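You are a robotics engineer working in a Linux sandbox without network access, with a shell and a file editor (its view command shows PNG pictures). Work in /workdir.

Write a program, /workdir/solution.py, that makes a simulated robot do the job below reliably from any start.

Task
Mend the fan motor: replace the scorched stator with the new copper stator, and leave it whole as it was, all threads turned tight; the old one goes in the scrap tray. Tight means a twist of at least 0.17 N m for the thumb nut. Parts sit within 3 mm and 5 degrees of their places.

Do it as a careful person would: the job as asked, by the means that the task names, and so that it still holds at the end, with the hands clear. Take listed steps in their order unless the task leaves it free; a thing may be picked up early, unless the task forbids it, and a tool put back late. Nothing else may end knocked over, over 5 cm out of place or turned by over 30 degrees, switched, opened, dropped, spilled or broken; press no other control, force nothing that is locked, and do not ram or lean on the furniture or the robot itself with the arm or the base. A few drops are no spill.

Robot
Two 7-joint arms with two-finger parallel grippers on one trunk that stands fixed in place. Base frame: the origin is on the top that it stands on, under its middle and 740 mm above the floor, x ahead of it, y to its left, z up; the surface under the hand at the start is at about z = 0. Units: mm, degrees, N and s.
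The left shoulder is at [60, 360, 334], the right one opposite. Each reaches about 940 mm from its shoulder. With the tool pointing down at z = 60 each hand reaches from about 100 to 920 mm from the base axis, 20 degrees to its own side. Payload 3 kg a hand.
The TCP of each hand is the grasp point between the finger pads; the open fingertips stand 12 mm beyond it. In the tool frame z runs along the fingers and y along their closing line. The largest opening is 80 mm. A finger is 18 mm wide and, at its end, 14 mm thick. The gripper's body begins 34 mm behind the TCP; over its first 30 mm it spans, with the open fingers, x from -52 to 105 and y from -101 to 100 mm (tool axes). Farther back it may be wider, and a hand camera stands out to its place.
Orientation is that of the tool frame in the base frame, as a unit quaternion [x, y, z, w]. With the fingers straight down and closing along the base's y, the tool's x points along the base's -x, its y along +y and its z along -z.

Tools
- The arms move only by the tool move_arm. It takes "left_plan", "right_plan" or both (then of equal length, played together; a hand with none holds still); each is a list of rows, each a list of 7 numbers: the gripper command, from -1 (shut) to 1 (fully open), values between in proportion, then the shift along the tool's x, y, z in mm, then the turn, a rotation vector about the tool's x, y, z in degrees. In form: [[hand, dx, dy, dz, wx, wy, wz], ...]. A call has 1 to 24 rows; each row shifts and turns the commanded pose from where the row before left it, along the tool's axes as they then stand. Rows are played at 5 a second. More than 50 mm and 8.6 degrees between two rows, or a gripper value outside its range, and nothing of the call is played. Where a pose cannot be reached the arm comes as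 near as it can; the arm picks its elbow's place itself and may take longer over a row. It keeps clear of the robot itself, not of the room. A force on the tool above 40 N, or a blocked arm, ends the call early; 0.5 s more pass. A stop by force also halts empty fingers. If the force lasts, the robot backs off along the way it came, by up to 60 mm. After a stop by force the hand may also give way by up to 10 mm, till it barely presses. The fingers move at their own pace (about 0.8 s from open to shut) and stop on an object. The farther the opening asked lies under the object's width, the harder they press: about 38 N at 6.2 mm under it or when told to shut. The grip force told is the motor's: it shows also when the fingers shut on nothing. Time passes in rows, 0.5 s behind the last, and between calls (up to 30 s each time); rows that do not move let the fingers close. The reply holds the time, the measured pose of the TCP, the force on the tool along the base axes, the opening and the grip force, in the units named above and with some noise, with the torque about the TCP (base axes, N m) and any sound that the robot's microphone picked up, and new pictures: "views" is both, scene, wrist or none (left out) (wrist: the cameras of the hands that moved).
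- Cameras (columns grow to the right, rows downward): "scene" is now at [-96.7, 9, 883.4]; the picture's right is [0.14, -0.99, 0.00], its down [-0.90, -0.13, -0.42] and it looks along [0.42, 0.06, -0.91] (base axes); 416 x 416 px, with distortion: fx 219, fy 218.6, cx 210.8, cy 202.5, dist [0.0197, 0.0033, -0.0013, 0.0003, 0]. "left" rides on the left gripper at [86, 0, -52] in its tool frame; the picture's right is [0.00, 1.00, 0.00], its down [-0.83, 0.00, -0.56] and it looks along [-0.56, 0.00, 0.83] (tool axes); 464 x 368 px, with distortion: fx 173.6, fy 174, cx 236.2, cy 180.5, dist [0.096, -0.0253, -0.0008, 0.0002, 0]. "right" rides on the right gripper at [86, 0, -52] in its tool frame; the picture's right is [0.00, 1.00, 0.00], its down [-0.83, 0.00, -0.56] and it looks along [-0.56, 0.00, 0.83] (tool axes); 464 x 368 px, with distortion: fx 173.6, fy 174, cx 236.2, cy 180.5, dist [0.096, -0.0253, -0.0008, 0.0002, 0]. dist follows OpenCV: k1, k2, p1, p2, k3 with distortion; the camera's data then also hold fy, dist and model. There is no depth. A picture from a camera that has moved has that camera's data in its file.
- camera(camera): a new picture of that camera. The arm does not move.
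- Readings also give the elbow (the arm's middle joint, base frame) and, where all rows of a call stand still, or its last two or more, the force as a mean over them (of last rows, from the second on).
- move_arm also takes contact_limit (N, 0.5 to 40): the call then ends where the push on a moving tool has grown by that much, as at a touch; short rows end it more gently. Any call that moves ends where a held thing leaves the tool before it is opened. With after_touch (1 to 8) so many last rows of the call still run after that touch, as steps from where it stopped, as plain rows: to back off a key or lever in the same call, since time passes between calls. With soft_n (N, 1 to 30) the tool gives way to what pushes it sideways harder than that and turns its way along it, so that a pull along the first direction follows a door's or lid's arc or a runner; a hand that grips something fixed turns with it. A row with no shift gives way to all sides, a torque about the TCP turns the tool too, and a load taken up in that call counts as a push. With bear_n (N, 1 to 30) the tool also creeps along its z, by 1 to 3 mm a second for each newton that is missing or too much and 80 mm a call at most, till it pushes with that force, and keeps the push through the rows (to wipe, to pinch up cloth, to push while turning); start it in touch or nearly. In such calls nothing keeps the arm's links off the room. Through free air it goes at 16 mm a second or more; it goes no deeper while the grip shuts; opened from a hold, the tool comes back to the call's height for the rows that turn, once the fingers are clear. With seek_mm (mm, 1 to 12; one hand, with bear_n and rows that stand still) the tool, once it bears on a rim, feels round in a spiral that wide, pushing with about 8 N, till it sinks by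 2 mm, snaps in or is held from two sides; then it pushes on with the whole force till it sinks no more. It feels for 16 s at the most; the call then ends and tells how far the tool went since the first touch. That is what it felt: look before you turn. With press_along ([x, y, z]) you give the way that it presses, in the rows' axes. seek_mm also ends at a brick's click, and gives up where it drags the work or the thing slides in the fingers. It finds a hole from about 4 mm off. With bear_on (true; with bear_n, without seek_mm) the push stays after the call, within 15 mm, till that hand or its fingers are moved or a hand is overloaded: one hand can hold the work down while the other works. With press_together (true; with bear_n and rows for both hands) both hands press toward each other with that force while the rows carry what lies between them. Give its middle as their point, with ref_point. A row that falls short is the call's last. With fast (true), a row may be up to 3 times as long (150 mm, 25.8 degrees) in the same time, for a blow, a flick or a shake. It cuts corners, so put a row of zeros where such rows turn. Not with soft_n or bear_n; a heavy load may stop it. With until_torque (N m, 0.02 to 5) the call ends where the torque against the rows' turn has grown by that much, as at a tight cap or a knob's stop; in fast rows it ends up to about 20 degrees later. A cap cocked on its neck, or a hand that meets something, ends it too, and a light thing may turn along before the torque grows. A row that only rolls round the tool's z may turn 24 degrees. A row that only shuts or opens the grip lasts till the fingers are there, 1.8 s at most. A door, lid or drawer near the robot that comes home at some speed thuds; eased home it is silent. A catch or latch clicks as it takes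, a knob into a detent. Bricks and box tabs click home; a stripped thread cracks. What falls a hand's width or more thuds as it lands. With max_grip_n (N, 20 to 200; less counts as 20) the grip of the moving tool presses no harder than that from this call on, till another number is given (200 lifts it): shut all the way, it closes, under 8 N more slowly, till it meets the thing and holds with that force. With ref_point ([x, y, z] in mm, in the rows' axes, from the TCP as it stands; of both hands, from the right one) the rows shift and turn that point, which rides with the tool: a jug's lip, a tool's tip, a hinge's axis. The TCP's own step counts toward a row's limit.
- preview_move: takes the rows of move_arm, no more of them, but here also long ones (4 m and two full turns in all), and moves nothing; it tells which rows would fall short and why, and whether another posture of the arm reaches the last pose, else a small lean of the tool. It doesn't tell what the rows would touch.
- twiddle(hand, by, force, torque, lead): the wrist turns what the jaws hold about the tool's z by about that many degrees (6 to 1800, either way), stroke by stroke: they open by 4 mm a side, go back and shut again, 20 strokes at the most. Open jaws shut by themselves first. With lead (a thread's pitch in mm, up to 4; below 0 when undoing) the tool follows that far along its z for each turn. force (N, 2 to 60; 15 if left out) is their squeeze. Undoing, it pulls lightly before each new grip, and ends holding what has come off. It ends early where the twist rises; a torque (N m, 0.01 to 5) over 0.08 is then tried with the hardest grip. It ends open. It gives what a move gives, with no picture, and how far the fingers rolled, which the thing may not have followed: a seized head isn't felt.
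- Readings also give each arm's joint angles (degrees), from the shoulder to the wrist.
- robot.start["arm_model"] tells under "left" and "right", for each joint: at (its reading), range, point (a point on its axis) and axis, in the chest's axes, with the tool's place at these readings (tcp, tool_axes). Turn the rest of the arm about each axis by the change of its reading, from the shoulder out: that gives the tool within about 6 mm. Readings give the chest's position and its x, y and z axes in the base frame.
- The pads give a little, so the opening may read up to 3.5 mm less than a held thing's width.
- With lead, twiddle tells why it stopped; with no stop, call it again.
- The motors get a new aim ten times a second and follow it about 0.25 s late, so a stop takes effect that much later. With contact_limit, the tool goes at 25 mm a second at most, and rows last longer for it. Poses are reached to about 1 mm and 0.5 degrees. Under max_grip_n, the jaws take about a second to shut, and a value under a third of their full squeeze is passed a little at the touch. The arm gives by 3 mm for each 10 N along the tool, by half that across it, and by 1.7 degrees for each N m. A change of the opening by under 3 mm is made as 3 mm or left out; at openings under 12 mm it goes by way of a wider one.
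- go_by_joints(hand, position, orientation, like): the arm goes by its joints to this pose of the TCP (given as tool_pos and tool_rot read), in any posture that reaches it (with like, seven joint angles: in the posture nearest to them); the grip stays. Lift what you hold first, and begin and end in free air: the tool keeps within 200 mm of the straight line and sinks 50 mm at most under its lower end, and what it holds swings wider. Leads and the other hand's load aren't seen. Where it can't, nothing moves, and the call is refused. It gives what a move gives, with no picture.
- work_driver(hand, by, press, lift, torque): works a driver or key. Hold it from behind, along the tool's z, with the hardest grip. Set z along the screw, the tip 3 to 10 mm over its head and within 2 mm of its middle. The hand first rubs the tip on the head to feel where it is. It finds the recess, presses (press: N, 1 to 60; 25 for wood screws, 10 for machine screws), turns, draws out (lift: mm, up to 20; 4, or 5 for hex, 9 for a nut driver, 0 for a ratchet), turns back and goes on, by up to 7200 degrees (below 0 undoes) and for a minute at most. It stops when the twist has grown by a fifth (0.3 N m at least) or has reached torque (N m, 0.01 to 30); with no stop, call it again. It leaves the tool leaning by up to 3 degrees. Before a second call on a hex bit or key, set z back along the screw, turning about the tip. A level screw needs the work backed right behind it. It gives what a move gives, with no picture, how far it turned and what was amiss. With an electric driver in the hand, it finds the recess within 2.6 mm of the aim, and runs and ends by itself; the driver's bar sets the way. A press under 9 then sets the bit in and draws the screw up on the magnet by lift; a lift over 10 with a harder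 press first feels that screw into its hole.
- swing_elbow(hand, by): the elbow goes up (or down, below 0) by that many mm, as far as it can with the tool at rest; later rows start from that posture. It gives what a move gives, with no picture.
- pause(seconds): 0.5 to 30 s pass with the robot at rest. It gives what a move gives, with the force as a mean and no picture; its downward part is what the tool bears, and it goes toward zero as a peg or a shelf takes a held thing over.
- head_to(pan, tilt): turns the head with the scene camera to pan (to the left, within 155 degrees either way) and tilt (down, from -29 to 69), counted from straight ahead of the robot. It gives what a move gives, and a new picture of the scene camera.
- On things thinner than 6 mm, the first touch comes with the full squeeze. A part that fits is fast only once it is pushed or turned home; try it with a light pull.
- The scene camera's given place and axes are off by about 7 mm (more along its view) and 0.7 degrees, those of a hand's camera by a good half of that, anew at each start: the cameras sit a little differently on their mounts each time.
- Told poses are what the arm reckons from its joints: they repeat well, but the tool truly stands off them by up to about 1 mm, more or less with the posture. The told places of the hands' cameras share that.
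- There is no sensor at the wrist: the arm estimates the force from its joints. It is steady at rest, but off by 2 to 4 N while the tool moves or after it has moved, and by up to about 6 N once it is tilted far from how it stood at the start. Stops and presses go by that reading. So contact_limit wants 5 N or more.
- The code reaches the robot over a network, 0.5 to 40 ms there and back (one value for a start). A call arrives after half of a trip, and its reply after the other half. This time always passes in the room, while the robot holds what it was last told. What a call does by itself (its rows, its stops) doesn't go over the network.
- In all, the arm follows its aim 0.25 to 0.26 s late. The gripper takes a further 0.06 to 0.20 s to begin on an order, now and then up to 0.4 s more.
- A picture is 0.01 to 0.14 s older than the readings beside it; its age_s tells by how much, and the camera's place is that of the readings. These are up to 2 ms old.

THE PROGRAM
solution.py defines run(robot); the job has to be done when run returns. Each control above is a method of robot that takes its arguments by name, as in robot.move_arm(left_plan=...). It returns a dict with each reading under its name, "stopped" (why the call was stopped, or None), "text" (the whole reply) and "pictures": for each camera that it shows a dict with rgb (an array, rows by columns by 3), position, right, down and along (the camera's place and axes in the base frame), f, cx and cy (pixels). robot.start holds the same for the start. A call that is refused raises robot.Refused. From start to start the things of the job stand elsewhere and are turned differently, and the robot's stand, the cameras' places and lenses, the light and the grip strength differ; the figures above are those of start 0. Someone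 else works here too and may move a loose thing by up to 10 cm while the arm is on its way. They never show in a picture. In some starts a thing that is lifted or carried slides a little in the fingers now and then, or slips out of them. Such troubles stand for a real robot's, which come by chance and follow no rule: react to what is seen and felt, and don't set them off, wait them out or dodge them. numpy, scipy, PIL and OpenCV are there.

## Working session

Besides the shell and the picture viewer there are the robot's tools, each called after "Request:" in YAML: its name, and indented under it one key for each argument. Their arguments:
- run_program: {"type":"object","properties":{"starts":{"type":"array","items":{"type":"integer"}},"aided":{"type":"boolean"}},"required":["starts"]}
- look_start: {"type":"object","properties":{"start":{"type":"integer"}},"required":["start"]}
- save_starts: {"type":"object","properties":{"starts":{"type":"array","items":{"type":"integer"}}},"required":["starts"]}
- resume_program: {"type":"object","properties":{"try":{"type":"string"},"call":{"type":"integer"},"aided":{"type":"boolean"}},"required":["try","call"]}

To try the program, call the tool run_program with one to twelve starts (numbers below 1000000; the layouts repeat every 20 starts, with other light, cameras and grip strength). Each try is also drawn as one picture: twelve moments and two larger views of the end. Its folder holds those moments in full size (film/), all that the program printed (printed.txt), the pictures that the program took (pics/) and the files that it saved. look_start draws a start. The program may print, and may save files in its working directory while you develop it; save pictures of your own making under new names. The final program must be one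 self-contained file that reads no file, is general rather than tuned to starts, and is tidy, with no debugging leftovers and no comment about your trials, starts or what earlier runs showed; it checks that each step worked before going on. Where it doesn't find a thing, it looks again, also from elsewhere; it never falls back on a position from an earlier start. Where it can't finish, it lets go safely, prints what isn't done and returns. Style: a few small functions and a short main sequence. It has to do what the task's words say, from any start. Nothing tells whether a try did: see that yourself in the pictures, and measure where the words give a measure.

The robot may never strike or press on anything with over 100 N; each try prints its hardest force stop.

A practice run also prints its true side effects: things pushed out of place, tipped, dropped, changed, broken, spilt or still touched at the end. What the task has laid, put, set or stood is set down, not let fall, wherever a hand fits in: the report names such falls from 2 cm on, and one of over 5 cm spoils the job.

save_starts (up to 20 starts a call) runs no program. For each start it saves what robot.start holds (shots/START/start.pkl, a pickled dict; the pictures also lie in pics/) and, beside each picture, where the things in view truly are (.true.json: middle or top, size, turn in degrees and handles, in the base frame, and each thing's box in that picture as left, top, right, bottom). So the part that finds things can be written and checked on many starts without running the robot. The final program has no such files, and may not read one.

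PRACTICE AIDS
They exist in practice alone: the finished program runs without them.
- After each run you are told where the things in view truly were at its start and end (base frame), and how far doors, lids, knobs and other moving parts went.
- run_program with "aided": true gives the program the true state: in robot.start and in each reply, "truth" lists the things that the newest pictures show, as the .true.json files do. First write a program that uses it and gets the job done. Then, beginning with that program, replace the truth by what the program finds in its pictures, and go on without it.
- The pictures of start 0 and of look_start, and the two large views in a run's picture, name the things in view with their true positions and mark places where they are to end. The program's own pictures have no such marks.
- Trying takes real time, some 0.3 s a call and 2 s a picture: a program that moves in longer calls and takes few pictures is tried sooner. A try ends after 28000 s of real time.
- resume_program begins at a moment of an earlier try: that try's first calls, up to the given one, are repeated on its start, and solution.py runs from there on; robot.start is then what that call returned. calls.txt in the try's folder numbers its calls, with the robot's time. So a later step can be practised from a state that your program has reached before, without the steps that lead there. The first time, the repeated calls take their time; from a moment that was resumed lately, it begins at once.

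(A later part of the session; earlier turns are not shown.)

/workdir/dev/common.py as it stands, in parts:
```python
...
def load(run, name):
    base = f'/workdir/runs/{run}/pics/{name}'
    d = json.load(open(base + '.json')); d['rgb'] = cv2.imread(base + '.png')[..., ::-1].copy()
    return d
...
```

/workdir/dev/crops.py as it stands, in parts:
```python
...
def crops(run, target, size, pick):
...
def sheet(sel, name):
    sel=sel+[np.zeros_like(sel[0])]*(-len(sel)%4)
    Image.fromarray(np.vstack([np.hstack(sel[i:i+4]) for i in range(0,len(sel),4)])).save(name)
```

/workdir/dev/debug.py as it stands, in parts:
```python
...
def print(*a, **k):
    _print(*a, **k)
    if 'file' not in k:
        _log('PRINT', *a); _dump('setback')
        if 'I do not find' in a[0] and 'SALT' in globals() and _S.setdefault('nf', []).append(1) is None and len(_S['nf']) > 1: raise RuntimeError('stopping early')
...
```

```bash
cd /workdir && cat dev/crops.py && ls runs/078_start152 runs/078_start152/film && for s in 148 149 150 151 152 153 154 155 156 157 158 159; do echo "== $s"; cat runs/078_start$s/printed.txt; done
```

```text
import glob, json, numpy as np, cv2, sys
sys.path.insert(0,'/workdir')
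from PIL import Image
import good_059 as S
def crops(run, target, size, pick):
    out=[]
    for f in sorted(glob.glob(f'/workdir/runs/{run}/pics/*_right.json')+glob.glob(f'/workdir/runs/{run}/pics/*_left.json')):
        j=json.load(open(f)); n=int(f.split('/')[-1][:3])
        j['rgb']=np.array(Image.open(f[:-4]+'png').convert('RGB'))
        v=S.View(j)
        d=np.linalg.norm(v.eye-target); p=v.project(np.array([target],float))[0]
        if pick(n,d) and 40<p[0]<424 and 40<p[1]<300:
            r=int(size*174/d)
            c=cv2.getRectSubPix(j['rgb'],(2*r,2*r),tuple(map(float,p)))
            c=cv2.resize(c,(300,300),interpolation=cv2.INTER_CUBIC)[::-1,::-1].copy()
            cv2.putText(c,str(n),(4,16),0,0.5,(255,255,0)); out.append(c)
    return out
def sheet(sel, name):
    sel=sel+[np.zeros_like(sel[0])]*(-len(sel)%4)
    Image.fromarray(np.vstack([np.hstack(sel[i:i+4]) for i in range(0,len(sel),4)])).save(name)
runs/078_start152:
calls.txt
film
film.png
pics
printed.txt
solution.py

runs/078_start152/film:
00_0s.png
01_35s.png
02_82s.png
03_107s.png
04_150s.png
05_209s.png
06_295s.png
07_411s.png
08_565s.png
09_693s.png
10_811s.png
11_947s.png
== 148
== 149
== 150
== 151
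== 152
Trying again: the thumb nut slipped out of the fingers.
== 153
Trying again: the thumb nut slipped out of the fingers.
== 154
== 155
== 156
== 157
== 158
== 159
```

View /workdir/runs/078_start159/film.png

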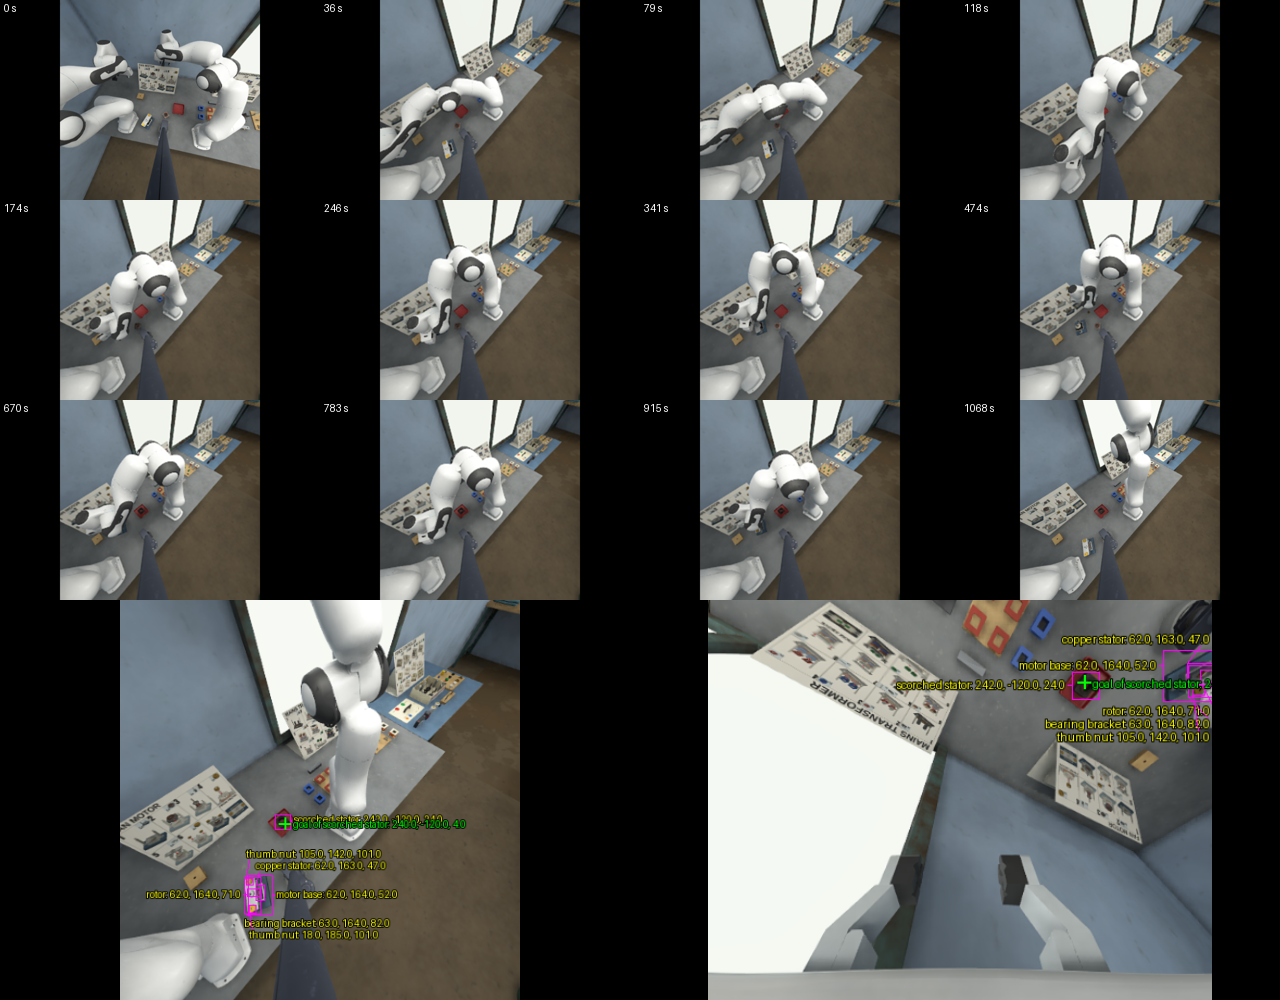

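```bash
cd /workdir && cat > /tmp/final_sheet.py <<'EOF'
import sys; sys.path.insert(0,'/workdir/dev')
import numpy as np, cv2
from crops import crops, sheet
ends={148:(177,76),149:(325,-11),150:(165,64),151:(313,103),152:(358,27),153:(245,114),154:(157,111),155:(201,89),156:(372,55),157:(316,25),158:(229,136),159:(62,164)}
last=[];
for s,(x,y) in ends.items():
    c=crops(f'078_start{s}',np.array([x,y,80.]),70,lambda n,d:d<260)
    im=c[-1].copy(); cv2.putText(im,f's{s}',(230,16),0,0.5,(0,255,255)); last.append(im)
sheet(last,'/workdir/final_078.png')
EOF
python3 /tmp/final_sheet.py; grep -n -i "force\|stopp" runs/078_start152/calls.txt | cut -c1-260 | head -20; head -c 600 runs/078_start152/calls.txt
```

```text
1 1.1 s move_arm
2 4.0 s go_by_joints
3 4.9 s move_arm
4 7.7 s go_by_joints
5 10.8 s go_by_joints
6 13.8 s go_by_joints
7 14.9 s head_to
8 19.3 s head_to
9 22.5 s go_by_joints
10 28.1 s move_arm
11 29.9 s move_arm
12 30.6 s move_arm
13 35.4 s move_arm
14 36.1 s move_arm
15 39.5 s move_arm
16 40.2 s move_arm
17 43.3 s move_arm
18 44.0 s move_arm
19 47.1 s move_arm
20 47.9 s move_arm
21 55.0 s move_arm
22 55.7 s move_arm
23 61.6 s move_arm
24 62.5 s move_arm
25 63.3 s move_arm
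26 69.0 s move_arm
27 72.5 s move_arm
28 75.9 s move_arm
29 77.6 s go_by_joints
30 80.8 s move_arm
31 81.5 s move_arm
32
```

View /workdir/final_078.png

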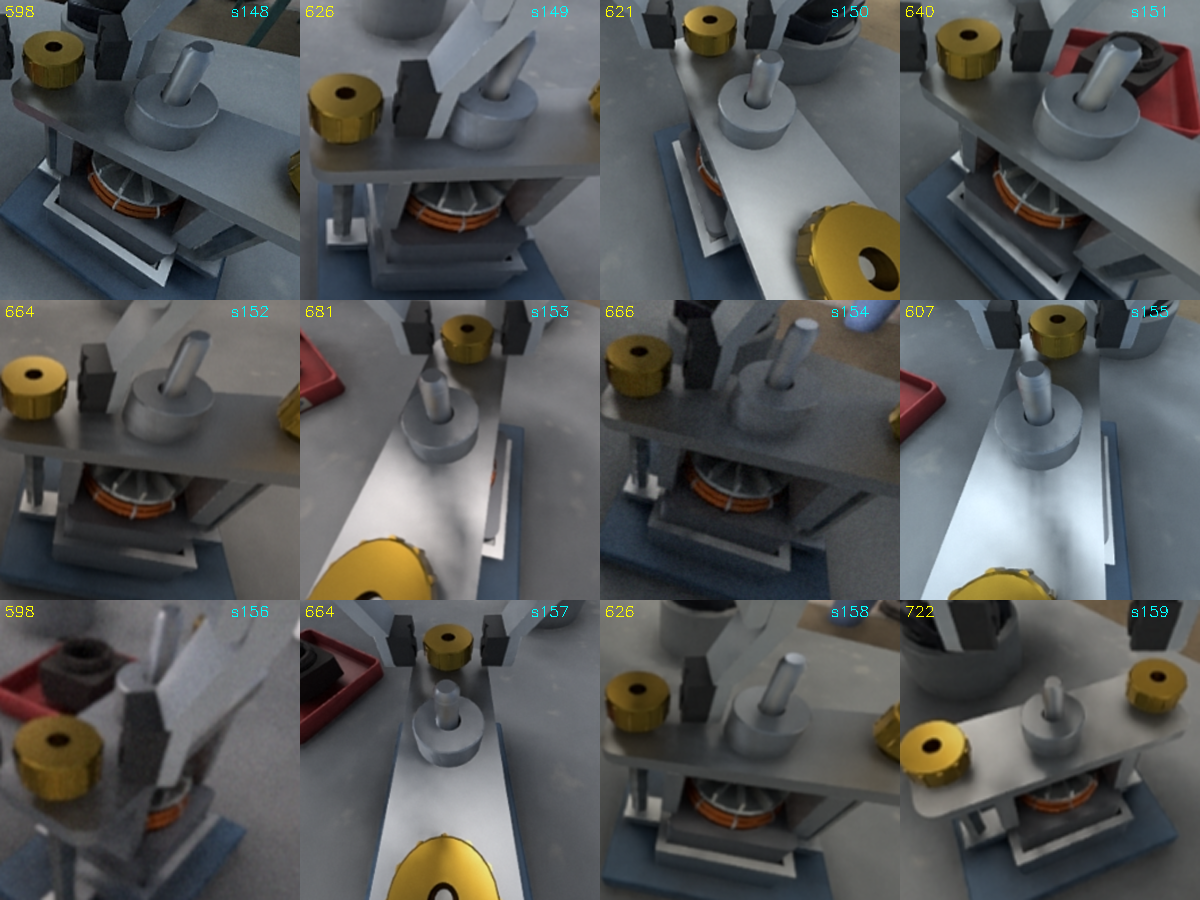

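```bash
cd /workdir && cat > /tmp/collar_sheet.py <<'EOF'
import sys; sys.path.insert(0,'/workdir/dev')
import numpy as np, cv2, glob, json
from PIL import Image
from crops import crops, sheet, S
ends={148:(177,76),149:(325,-11),150:(165,64),151:(313,103),152:(358,27),153:(245,114),154:(157,111),155:(201,89),156:(372,55),157:(316,25),158:(229,136),159:(62,164)}
last=[]
for s,(x,y) in ends.items():
    ns=[]
    def pick(n,d):
        return d<260
    c=crops(f'078_start{s}',np.array([x,y,70.]),50,pick)
    sc=[]
    for im in c:
        h=cv2.cvtColor(im,cv2.COLOR_RGB2HSV)
        sc.append(int(((h[...,0]>=5)&(h[...,0]<=15)&(h[...,1]>150)&(h[...,2]>70))[60:260,40:260].sum()))
    print(s,len(c),sc[len(c)//2:])
    good=[i for i,v in enumerate(sc) if v>0.0]
    import pickle; pickle.dump((c,sc),open(f'/tmp/c{s}.pkl','wb'))
EOF
python3 /tmp/collar_sheet.py; grep -n "^def " solution.py | sed -n '/collar/p;/rotor/p'
```

```text
148 48 [0, 0, 2735, 2436, 1649, 2173, 644, 652, 146, 86, 0, 0, 0, 0, 15, 243, 479, 545, 31, 32, 36, 163, 930, 691]
149 54 [0, 0, 0, 0, 0, 4152, 4152, 4532, 4075, 1052, 1039, 250, 327, 0, 0, 408, 471, 620, 877, 1242, 1194, 676, 712, 997, 1420, 1338, 1286]
150 52 [0, 0, 0, 0, 3474, 3503, 3155, 3597, 572, 887, 82, 174, 0, 0, 0, 0, 0, 0, 388, 365, 0, 0, 0, 0, 154, 201]
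151 49 [0, 0, 0, 4373, 4236, 3780, 2309, 880, 1012, 38, 67, 0, 0, 50, 27, 0, 406, 574, 532, 215, 206, 301, 666, 1273, 1435]
152 50 [0, 4368, 4450, 4450, 3910, 1182, 1212, 522, 440, 0, 0, 330, 2291, 499, 599, 604, 1010, 1234, 1184, 918, 917, 864, 1425, 1175, 1223]
153 54 [0, 0, 0, 3094, 3533, 4262, 4746, 486, 579, 257, 269, 0, 0, 0, 1345, 0, 0, 0, 31, 0, 0, 165, 160, 0, 388, 0, 0]
154 48 [0, 0, 3511, 3609, 2970, 3740, 1039, 998, 185, 207, 0, 0, 198, 204, 0, 514, 1023, 819, 408, 466, 269, 656, 786, 522]
155 49 [0, 0, 0, 4230, 4196, 4289, 4444, 694, 684, 0, 0, 0, 0, 0, 0, 0, 0, 0, 0, 0, 0, 0, 356, 0, 0]
156 49 [0, 0, 0, 4676, 4789, 5194, 4930, 1017, 1022, 213, 247, 0, 0, 419, 414, 955, 1618, 1884, 1614, 731, 655, 689, 1326, 806, 697]
157 54 [0, 0, 0, 0, 0, 3534, 3676, 5028, 5116, 880, 875, 142, 125, 0, 0, 0, 0, 0, 0, 0, 0, 0, 0, 0, 0, 0, 0]
158 48 [0, 0, 3848, 3693, 1549, 2658, 461, 712, 246, 299, 0, 0, 129, 138, 333, 658, 856, 838, 846, 820, 473, 725, 1217, 947]
159 13 [0, 0, 0, 0, 0, 0, 583]
1615:def fit_collar(bench):
```

```bash
cd /workdir && cat > /tmp/collar_sheet2.py <<'EOF'
import sys; sys.path.insert(0,'/workdir/dev')
import numpy as np, cv2, pickle
from crops import crops, sheet
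out=[]
for s in range(148,160):
    c,sc=pickle.load(open(f'/tmp/c{s}.pkl','rb'))
    if s==159:
        # the motor stands elsewhere while it is worked on
        best=None
        for dx in range(0,200,20):
            for dy in range(-120,41,20):
                pass
        continue
    i=max(k for k,v in enumerate(sc) if v>2400 and k<len(sc)-12)
    # the last picture with the rotor in and no bracket
    j=i+1
    while sc[j]>2000: j+=1
    im=c[j+3].copy(); cv2.putText(im,f's{s}',(230,16),0,0.5,(0,255,255)); out.append(im)
sheet(out,'/workdir/collar_078.png')
EOF
python3 /tmp/collar_sheet2.py; ls runs/078_start159/pics | tail -3; sed -n 1600,1650p solution.py
```

```text
714_right.png
722_right.json
722_right.png

def install(bench, part, host, height, period):
    fetch(bench, bench.hand, part)
    put(bench, bench.hand, part, host, [frame(z=height) @ turn for turn in turns(period)])
    if part is not bench.collar and refine([bench.hand.view()], part, part.pose, SEATED)[1] < FAINT:
        part.lose()
        raise Setback(f"the {part.name} does not sit in its place")


def scrap(bench, part):
    hand = bench.hand_for(bench.tray.middle)
    fetch(bench, hand, part)
    put(bench, hand, part, bench.tray, [frame(z=4) @ turn for turn in turns(0)])


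def fit_collar(bench):
    """Slides the collar on to the rotor's shaft, if it has come off."""
    if bench.collar.host is not bench.rotor:
        install(bench, bench.collar, bench.motor, 85.0, 180)
    bench.collar.rest_on(bench.rotor, frame(z=59))


# ------------------------------------------------------------------ the thumb nuts

PITCH = 1.0
NUT_CLEAR = 34.0
RESISTS = 0.22  # N m; somewhat more than a tight nut has to hold
MOST_TURNING = 360 * ((NUT_FREE - NUT_SEAT) / PITCH + 3)


def stroke_range(bench, hand, nut_pose):
    """The lowest and highest yaw of the longest free roll of a hand on a nut."""
    place = (nut_pose @ NUT.grip.pose)[:3, 3]
    yaws = hand.easy_yaw(place) + np.arange(-ROLL + 5, ROLL - 4, 5)
    free = clearances(bench, [np.r_[place, yaw, 0, 0] for yaw in yaws], NUT_CLEAR, bench.motor) >= 8
    runs = np.flatnonzero(np.diff(np.r_[0, free, 0])).reshape(-1, 2) - (0, 1)
    if not len(runs) or np.ptp(runs, axis=1).max() < 6:
        raise Setback("there is no room to turn the nut")
    low, high = yaws[runs[np.ptp(runs, axis=1).argmax()]]
    spare = max(0, high - low - 235) / 2
    return low + spare, high - spare


def reach_nut(bench, nut, end):
    """Brings the open fingers round a nut on its stud, at one end of their stroke; returns both ends."""
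    ends = stroke_range(bench, employ(bench, bench.hand), nut.pose)
    grip = frame(yaw=ends[end] - as_stance(nut.pose)[3]) @ NUT.grip.pose
    approach(bench, bench.hand, nut, [grip], NUT_CLEAR, bench.motor)
    return ends
```

View /workdir/collar_078.png

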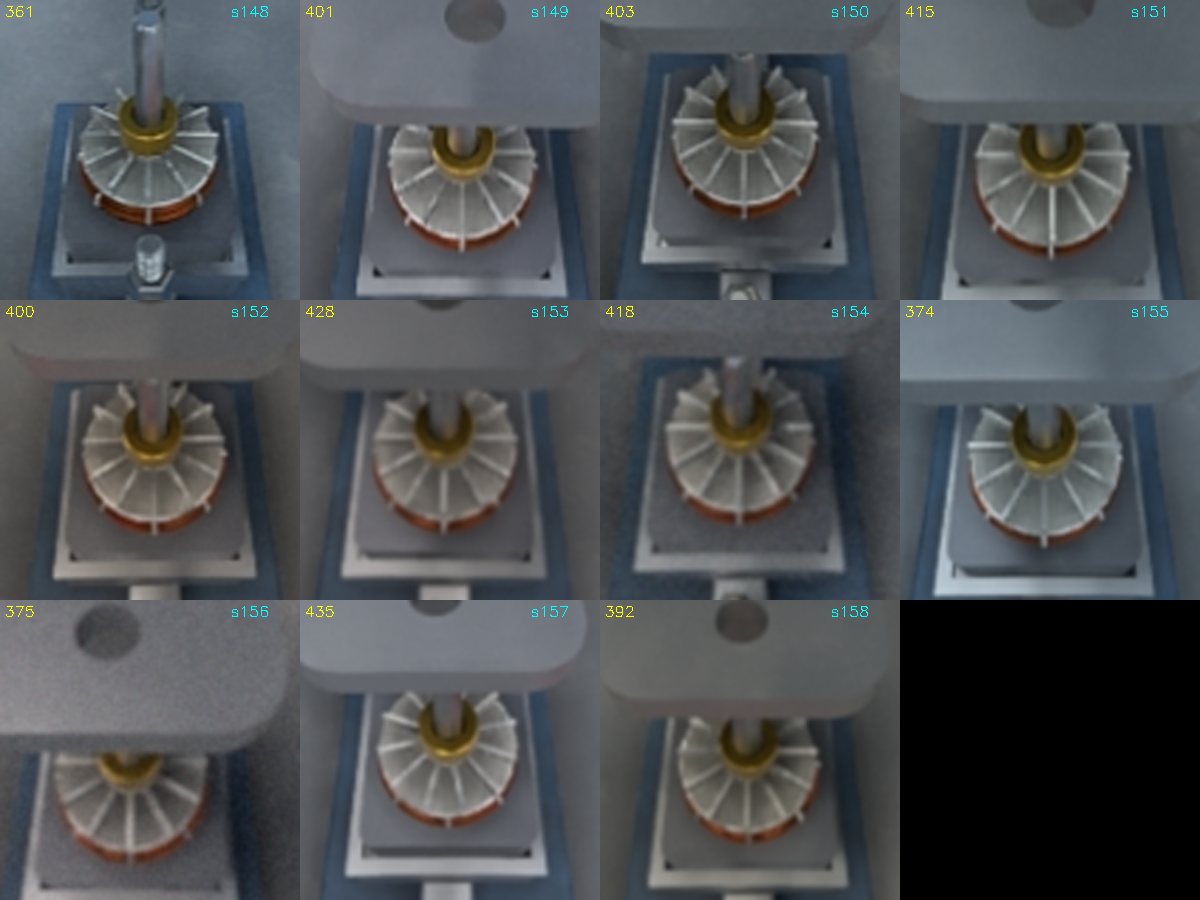

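```bash
cd /workdir && cat > /tmp/c159.py <<'EOF'
import glob, numpy as np, cv2
from PIL import Image
fs=[f for f in sorted(glob.glob('/workdir/runs/078_start159/pics/*_right.png')+glob.glob('/workdir/runs/078_start159/pics/*_left.png')) if 420<=int(f.split('/')[-1][:3])<=520]
print([f.split('/')[-1][:3] for f in fs])
ims=[]
for f in fs[:20]:
    im=np.array(Image.open(f).convert('RGB'))[40:260,122:342][::-1,::-1]
    im=cv2.resize(im,(260,260),interpolation=cv2.INTER_CUBIC); cv2.putText(im,f.split('/')[-1][:3],(4,16),0,0.5,(255,255,0)); ims.append(im)
ims+= [np.zeros_like(ims[0])]*(-len(ims)%5)
Image.fromarray(np.vstack([np.hstack(ims[i:i+5]) for i in range(0,len(ims),5)])).save('/workdir/collar_159.png')
EOF
python3 /tmp/c159.py; cmp solution.py runs/078_start159/solution.py && echo "solution.py is the tested file"
```

```text
['422', '423', '428', '431', '434', '437', '441', '442', '449', '450', '455', '458', '461', '464', '470', '471', '477', '478', '484', '487', '491', '494', '499', '500', '512', '516']
solution.py is the tested file
```

View /workdir/collar_159.png

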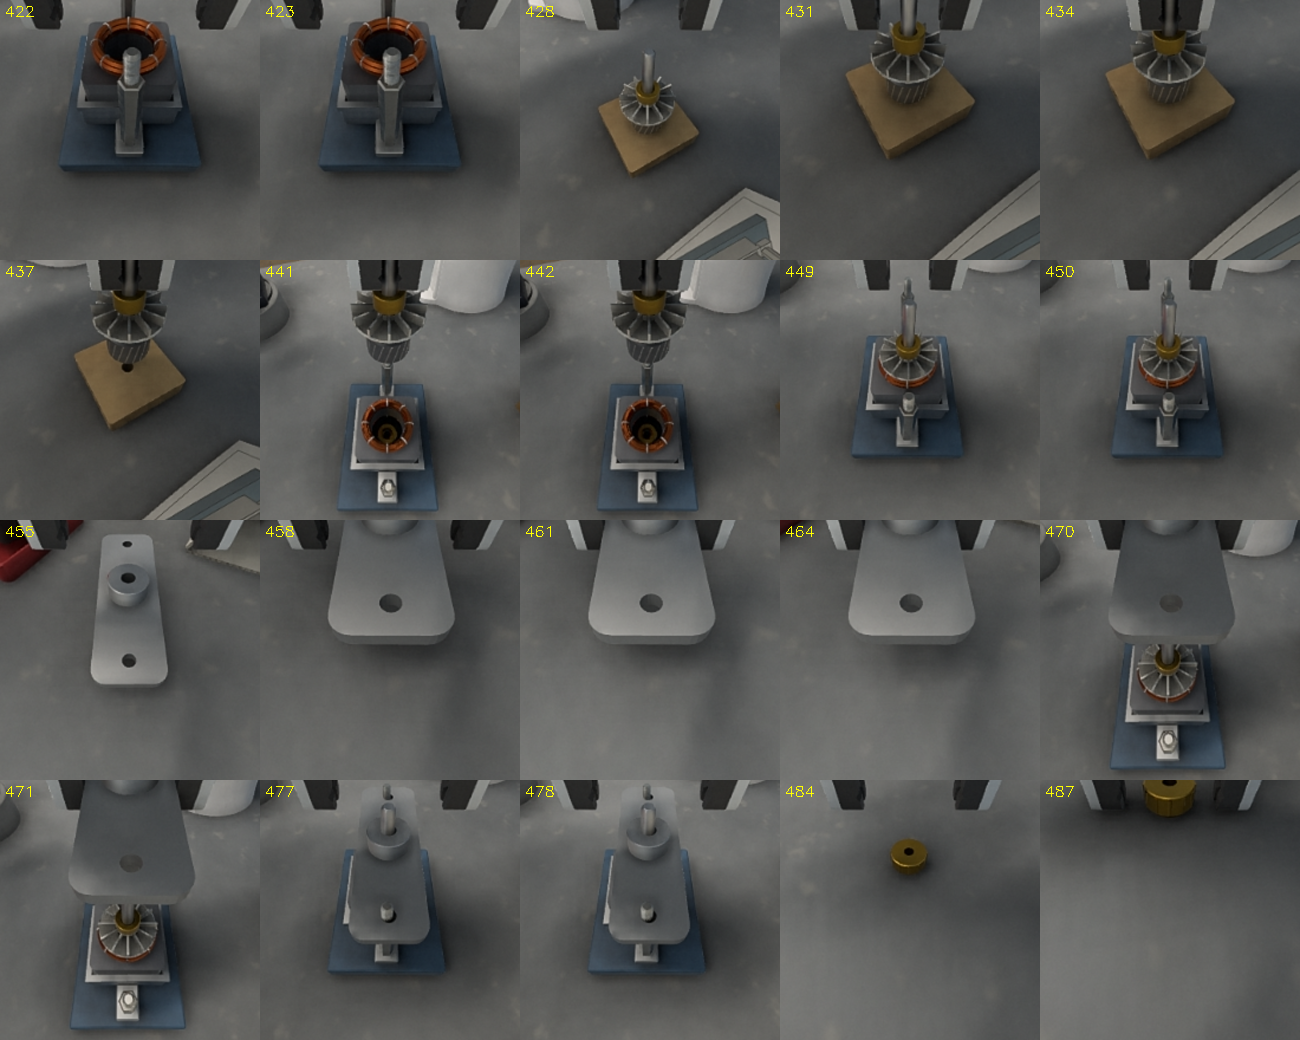

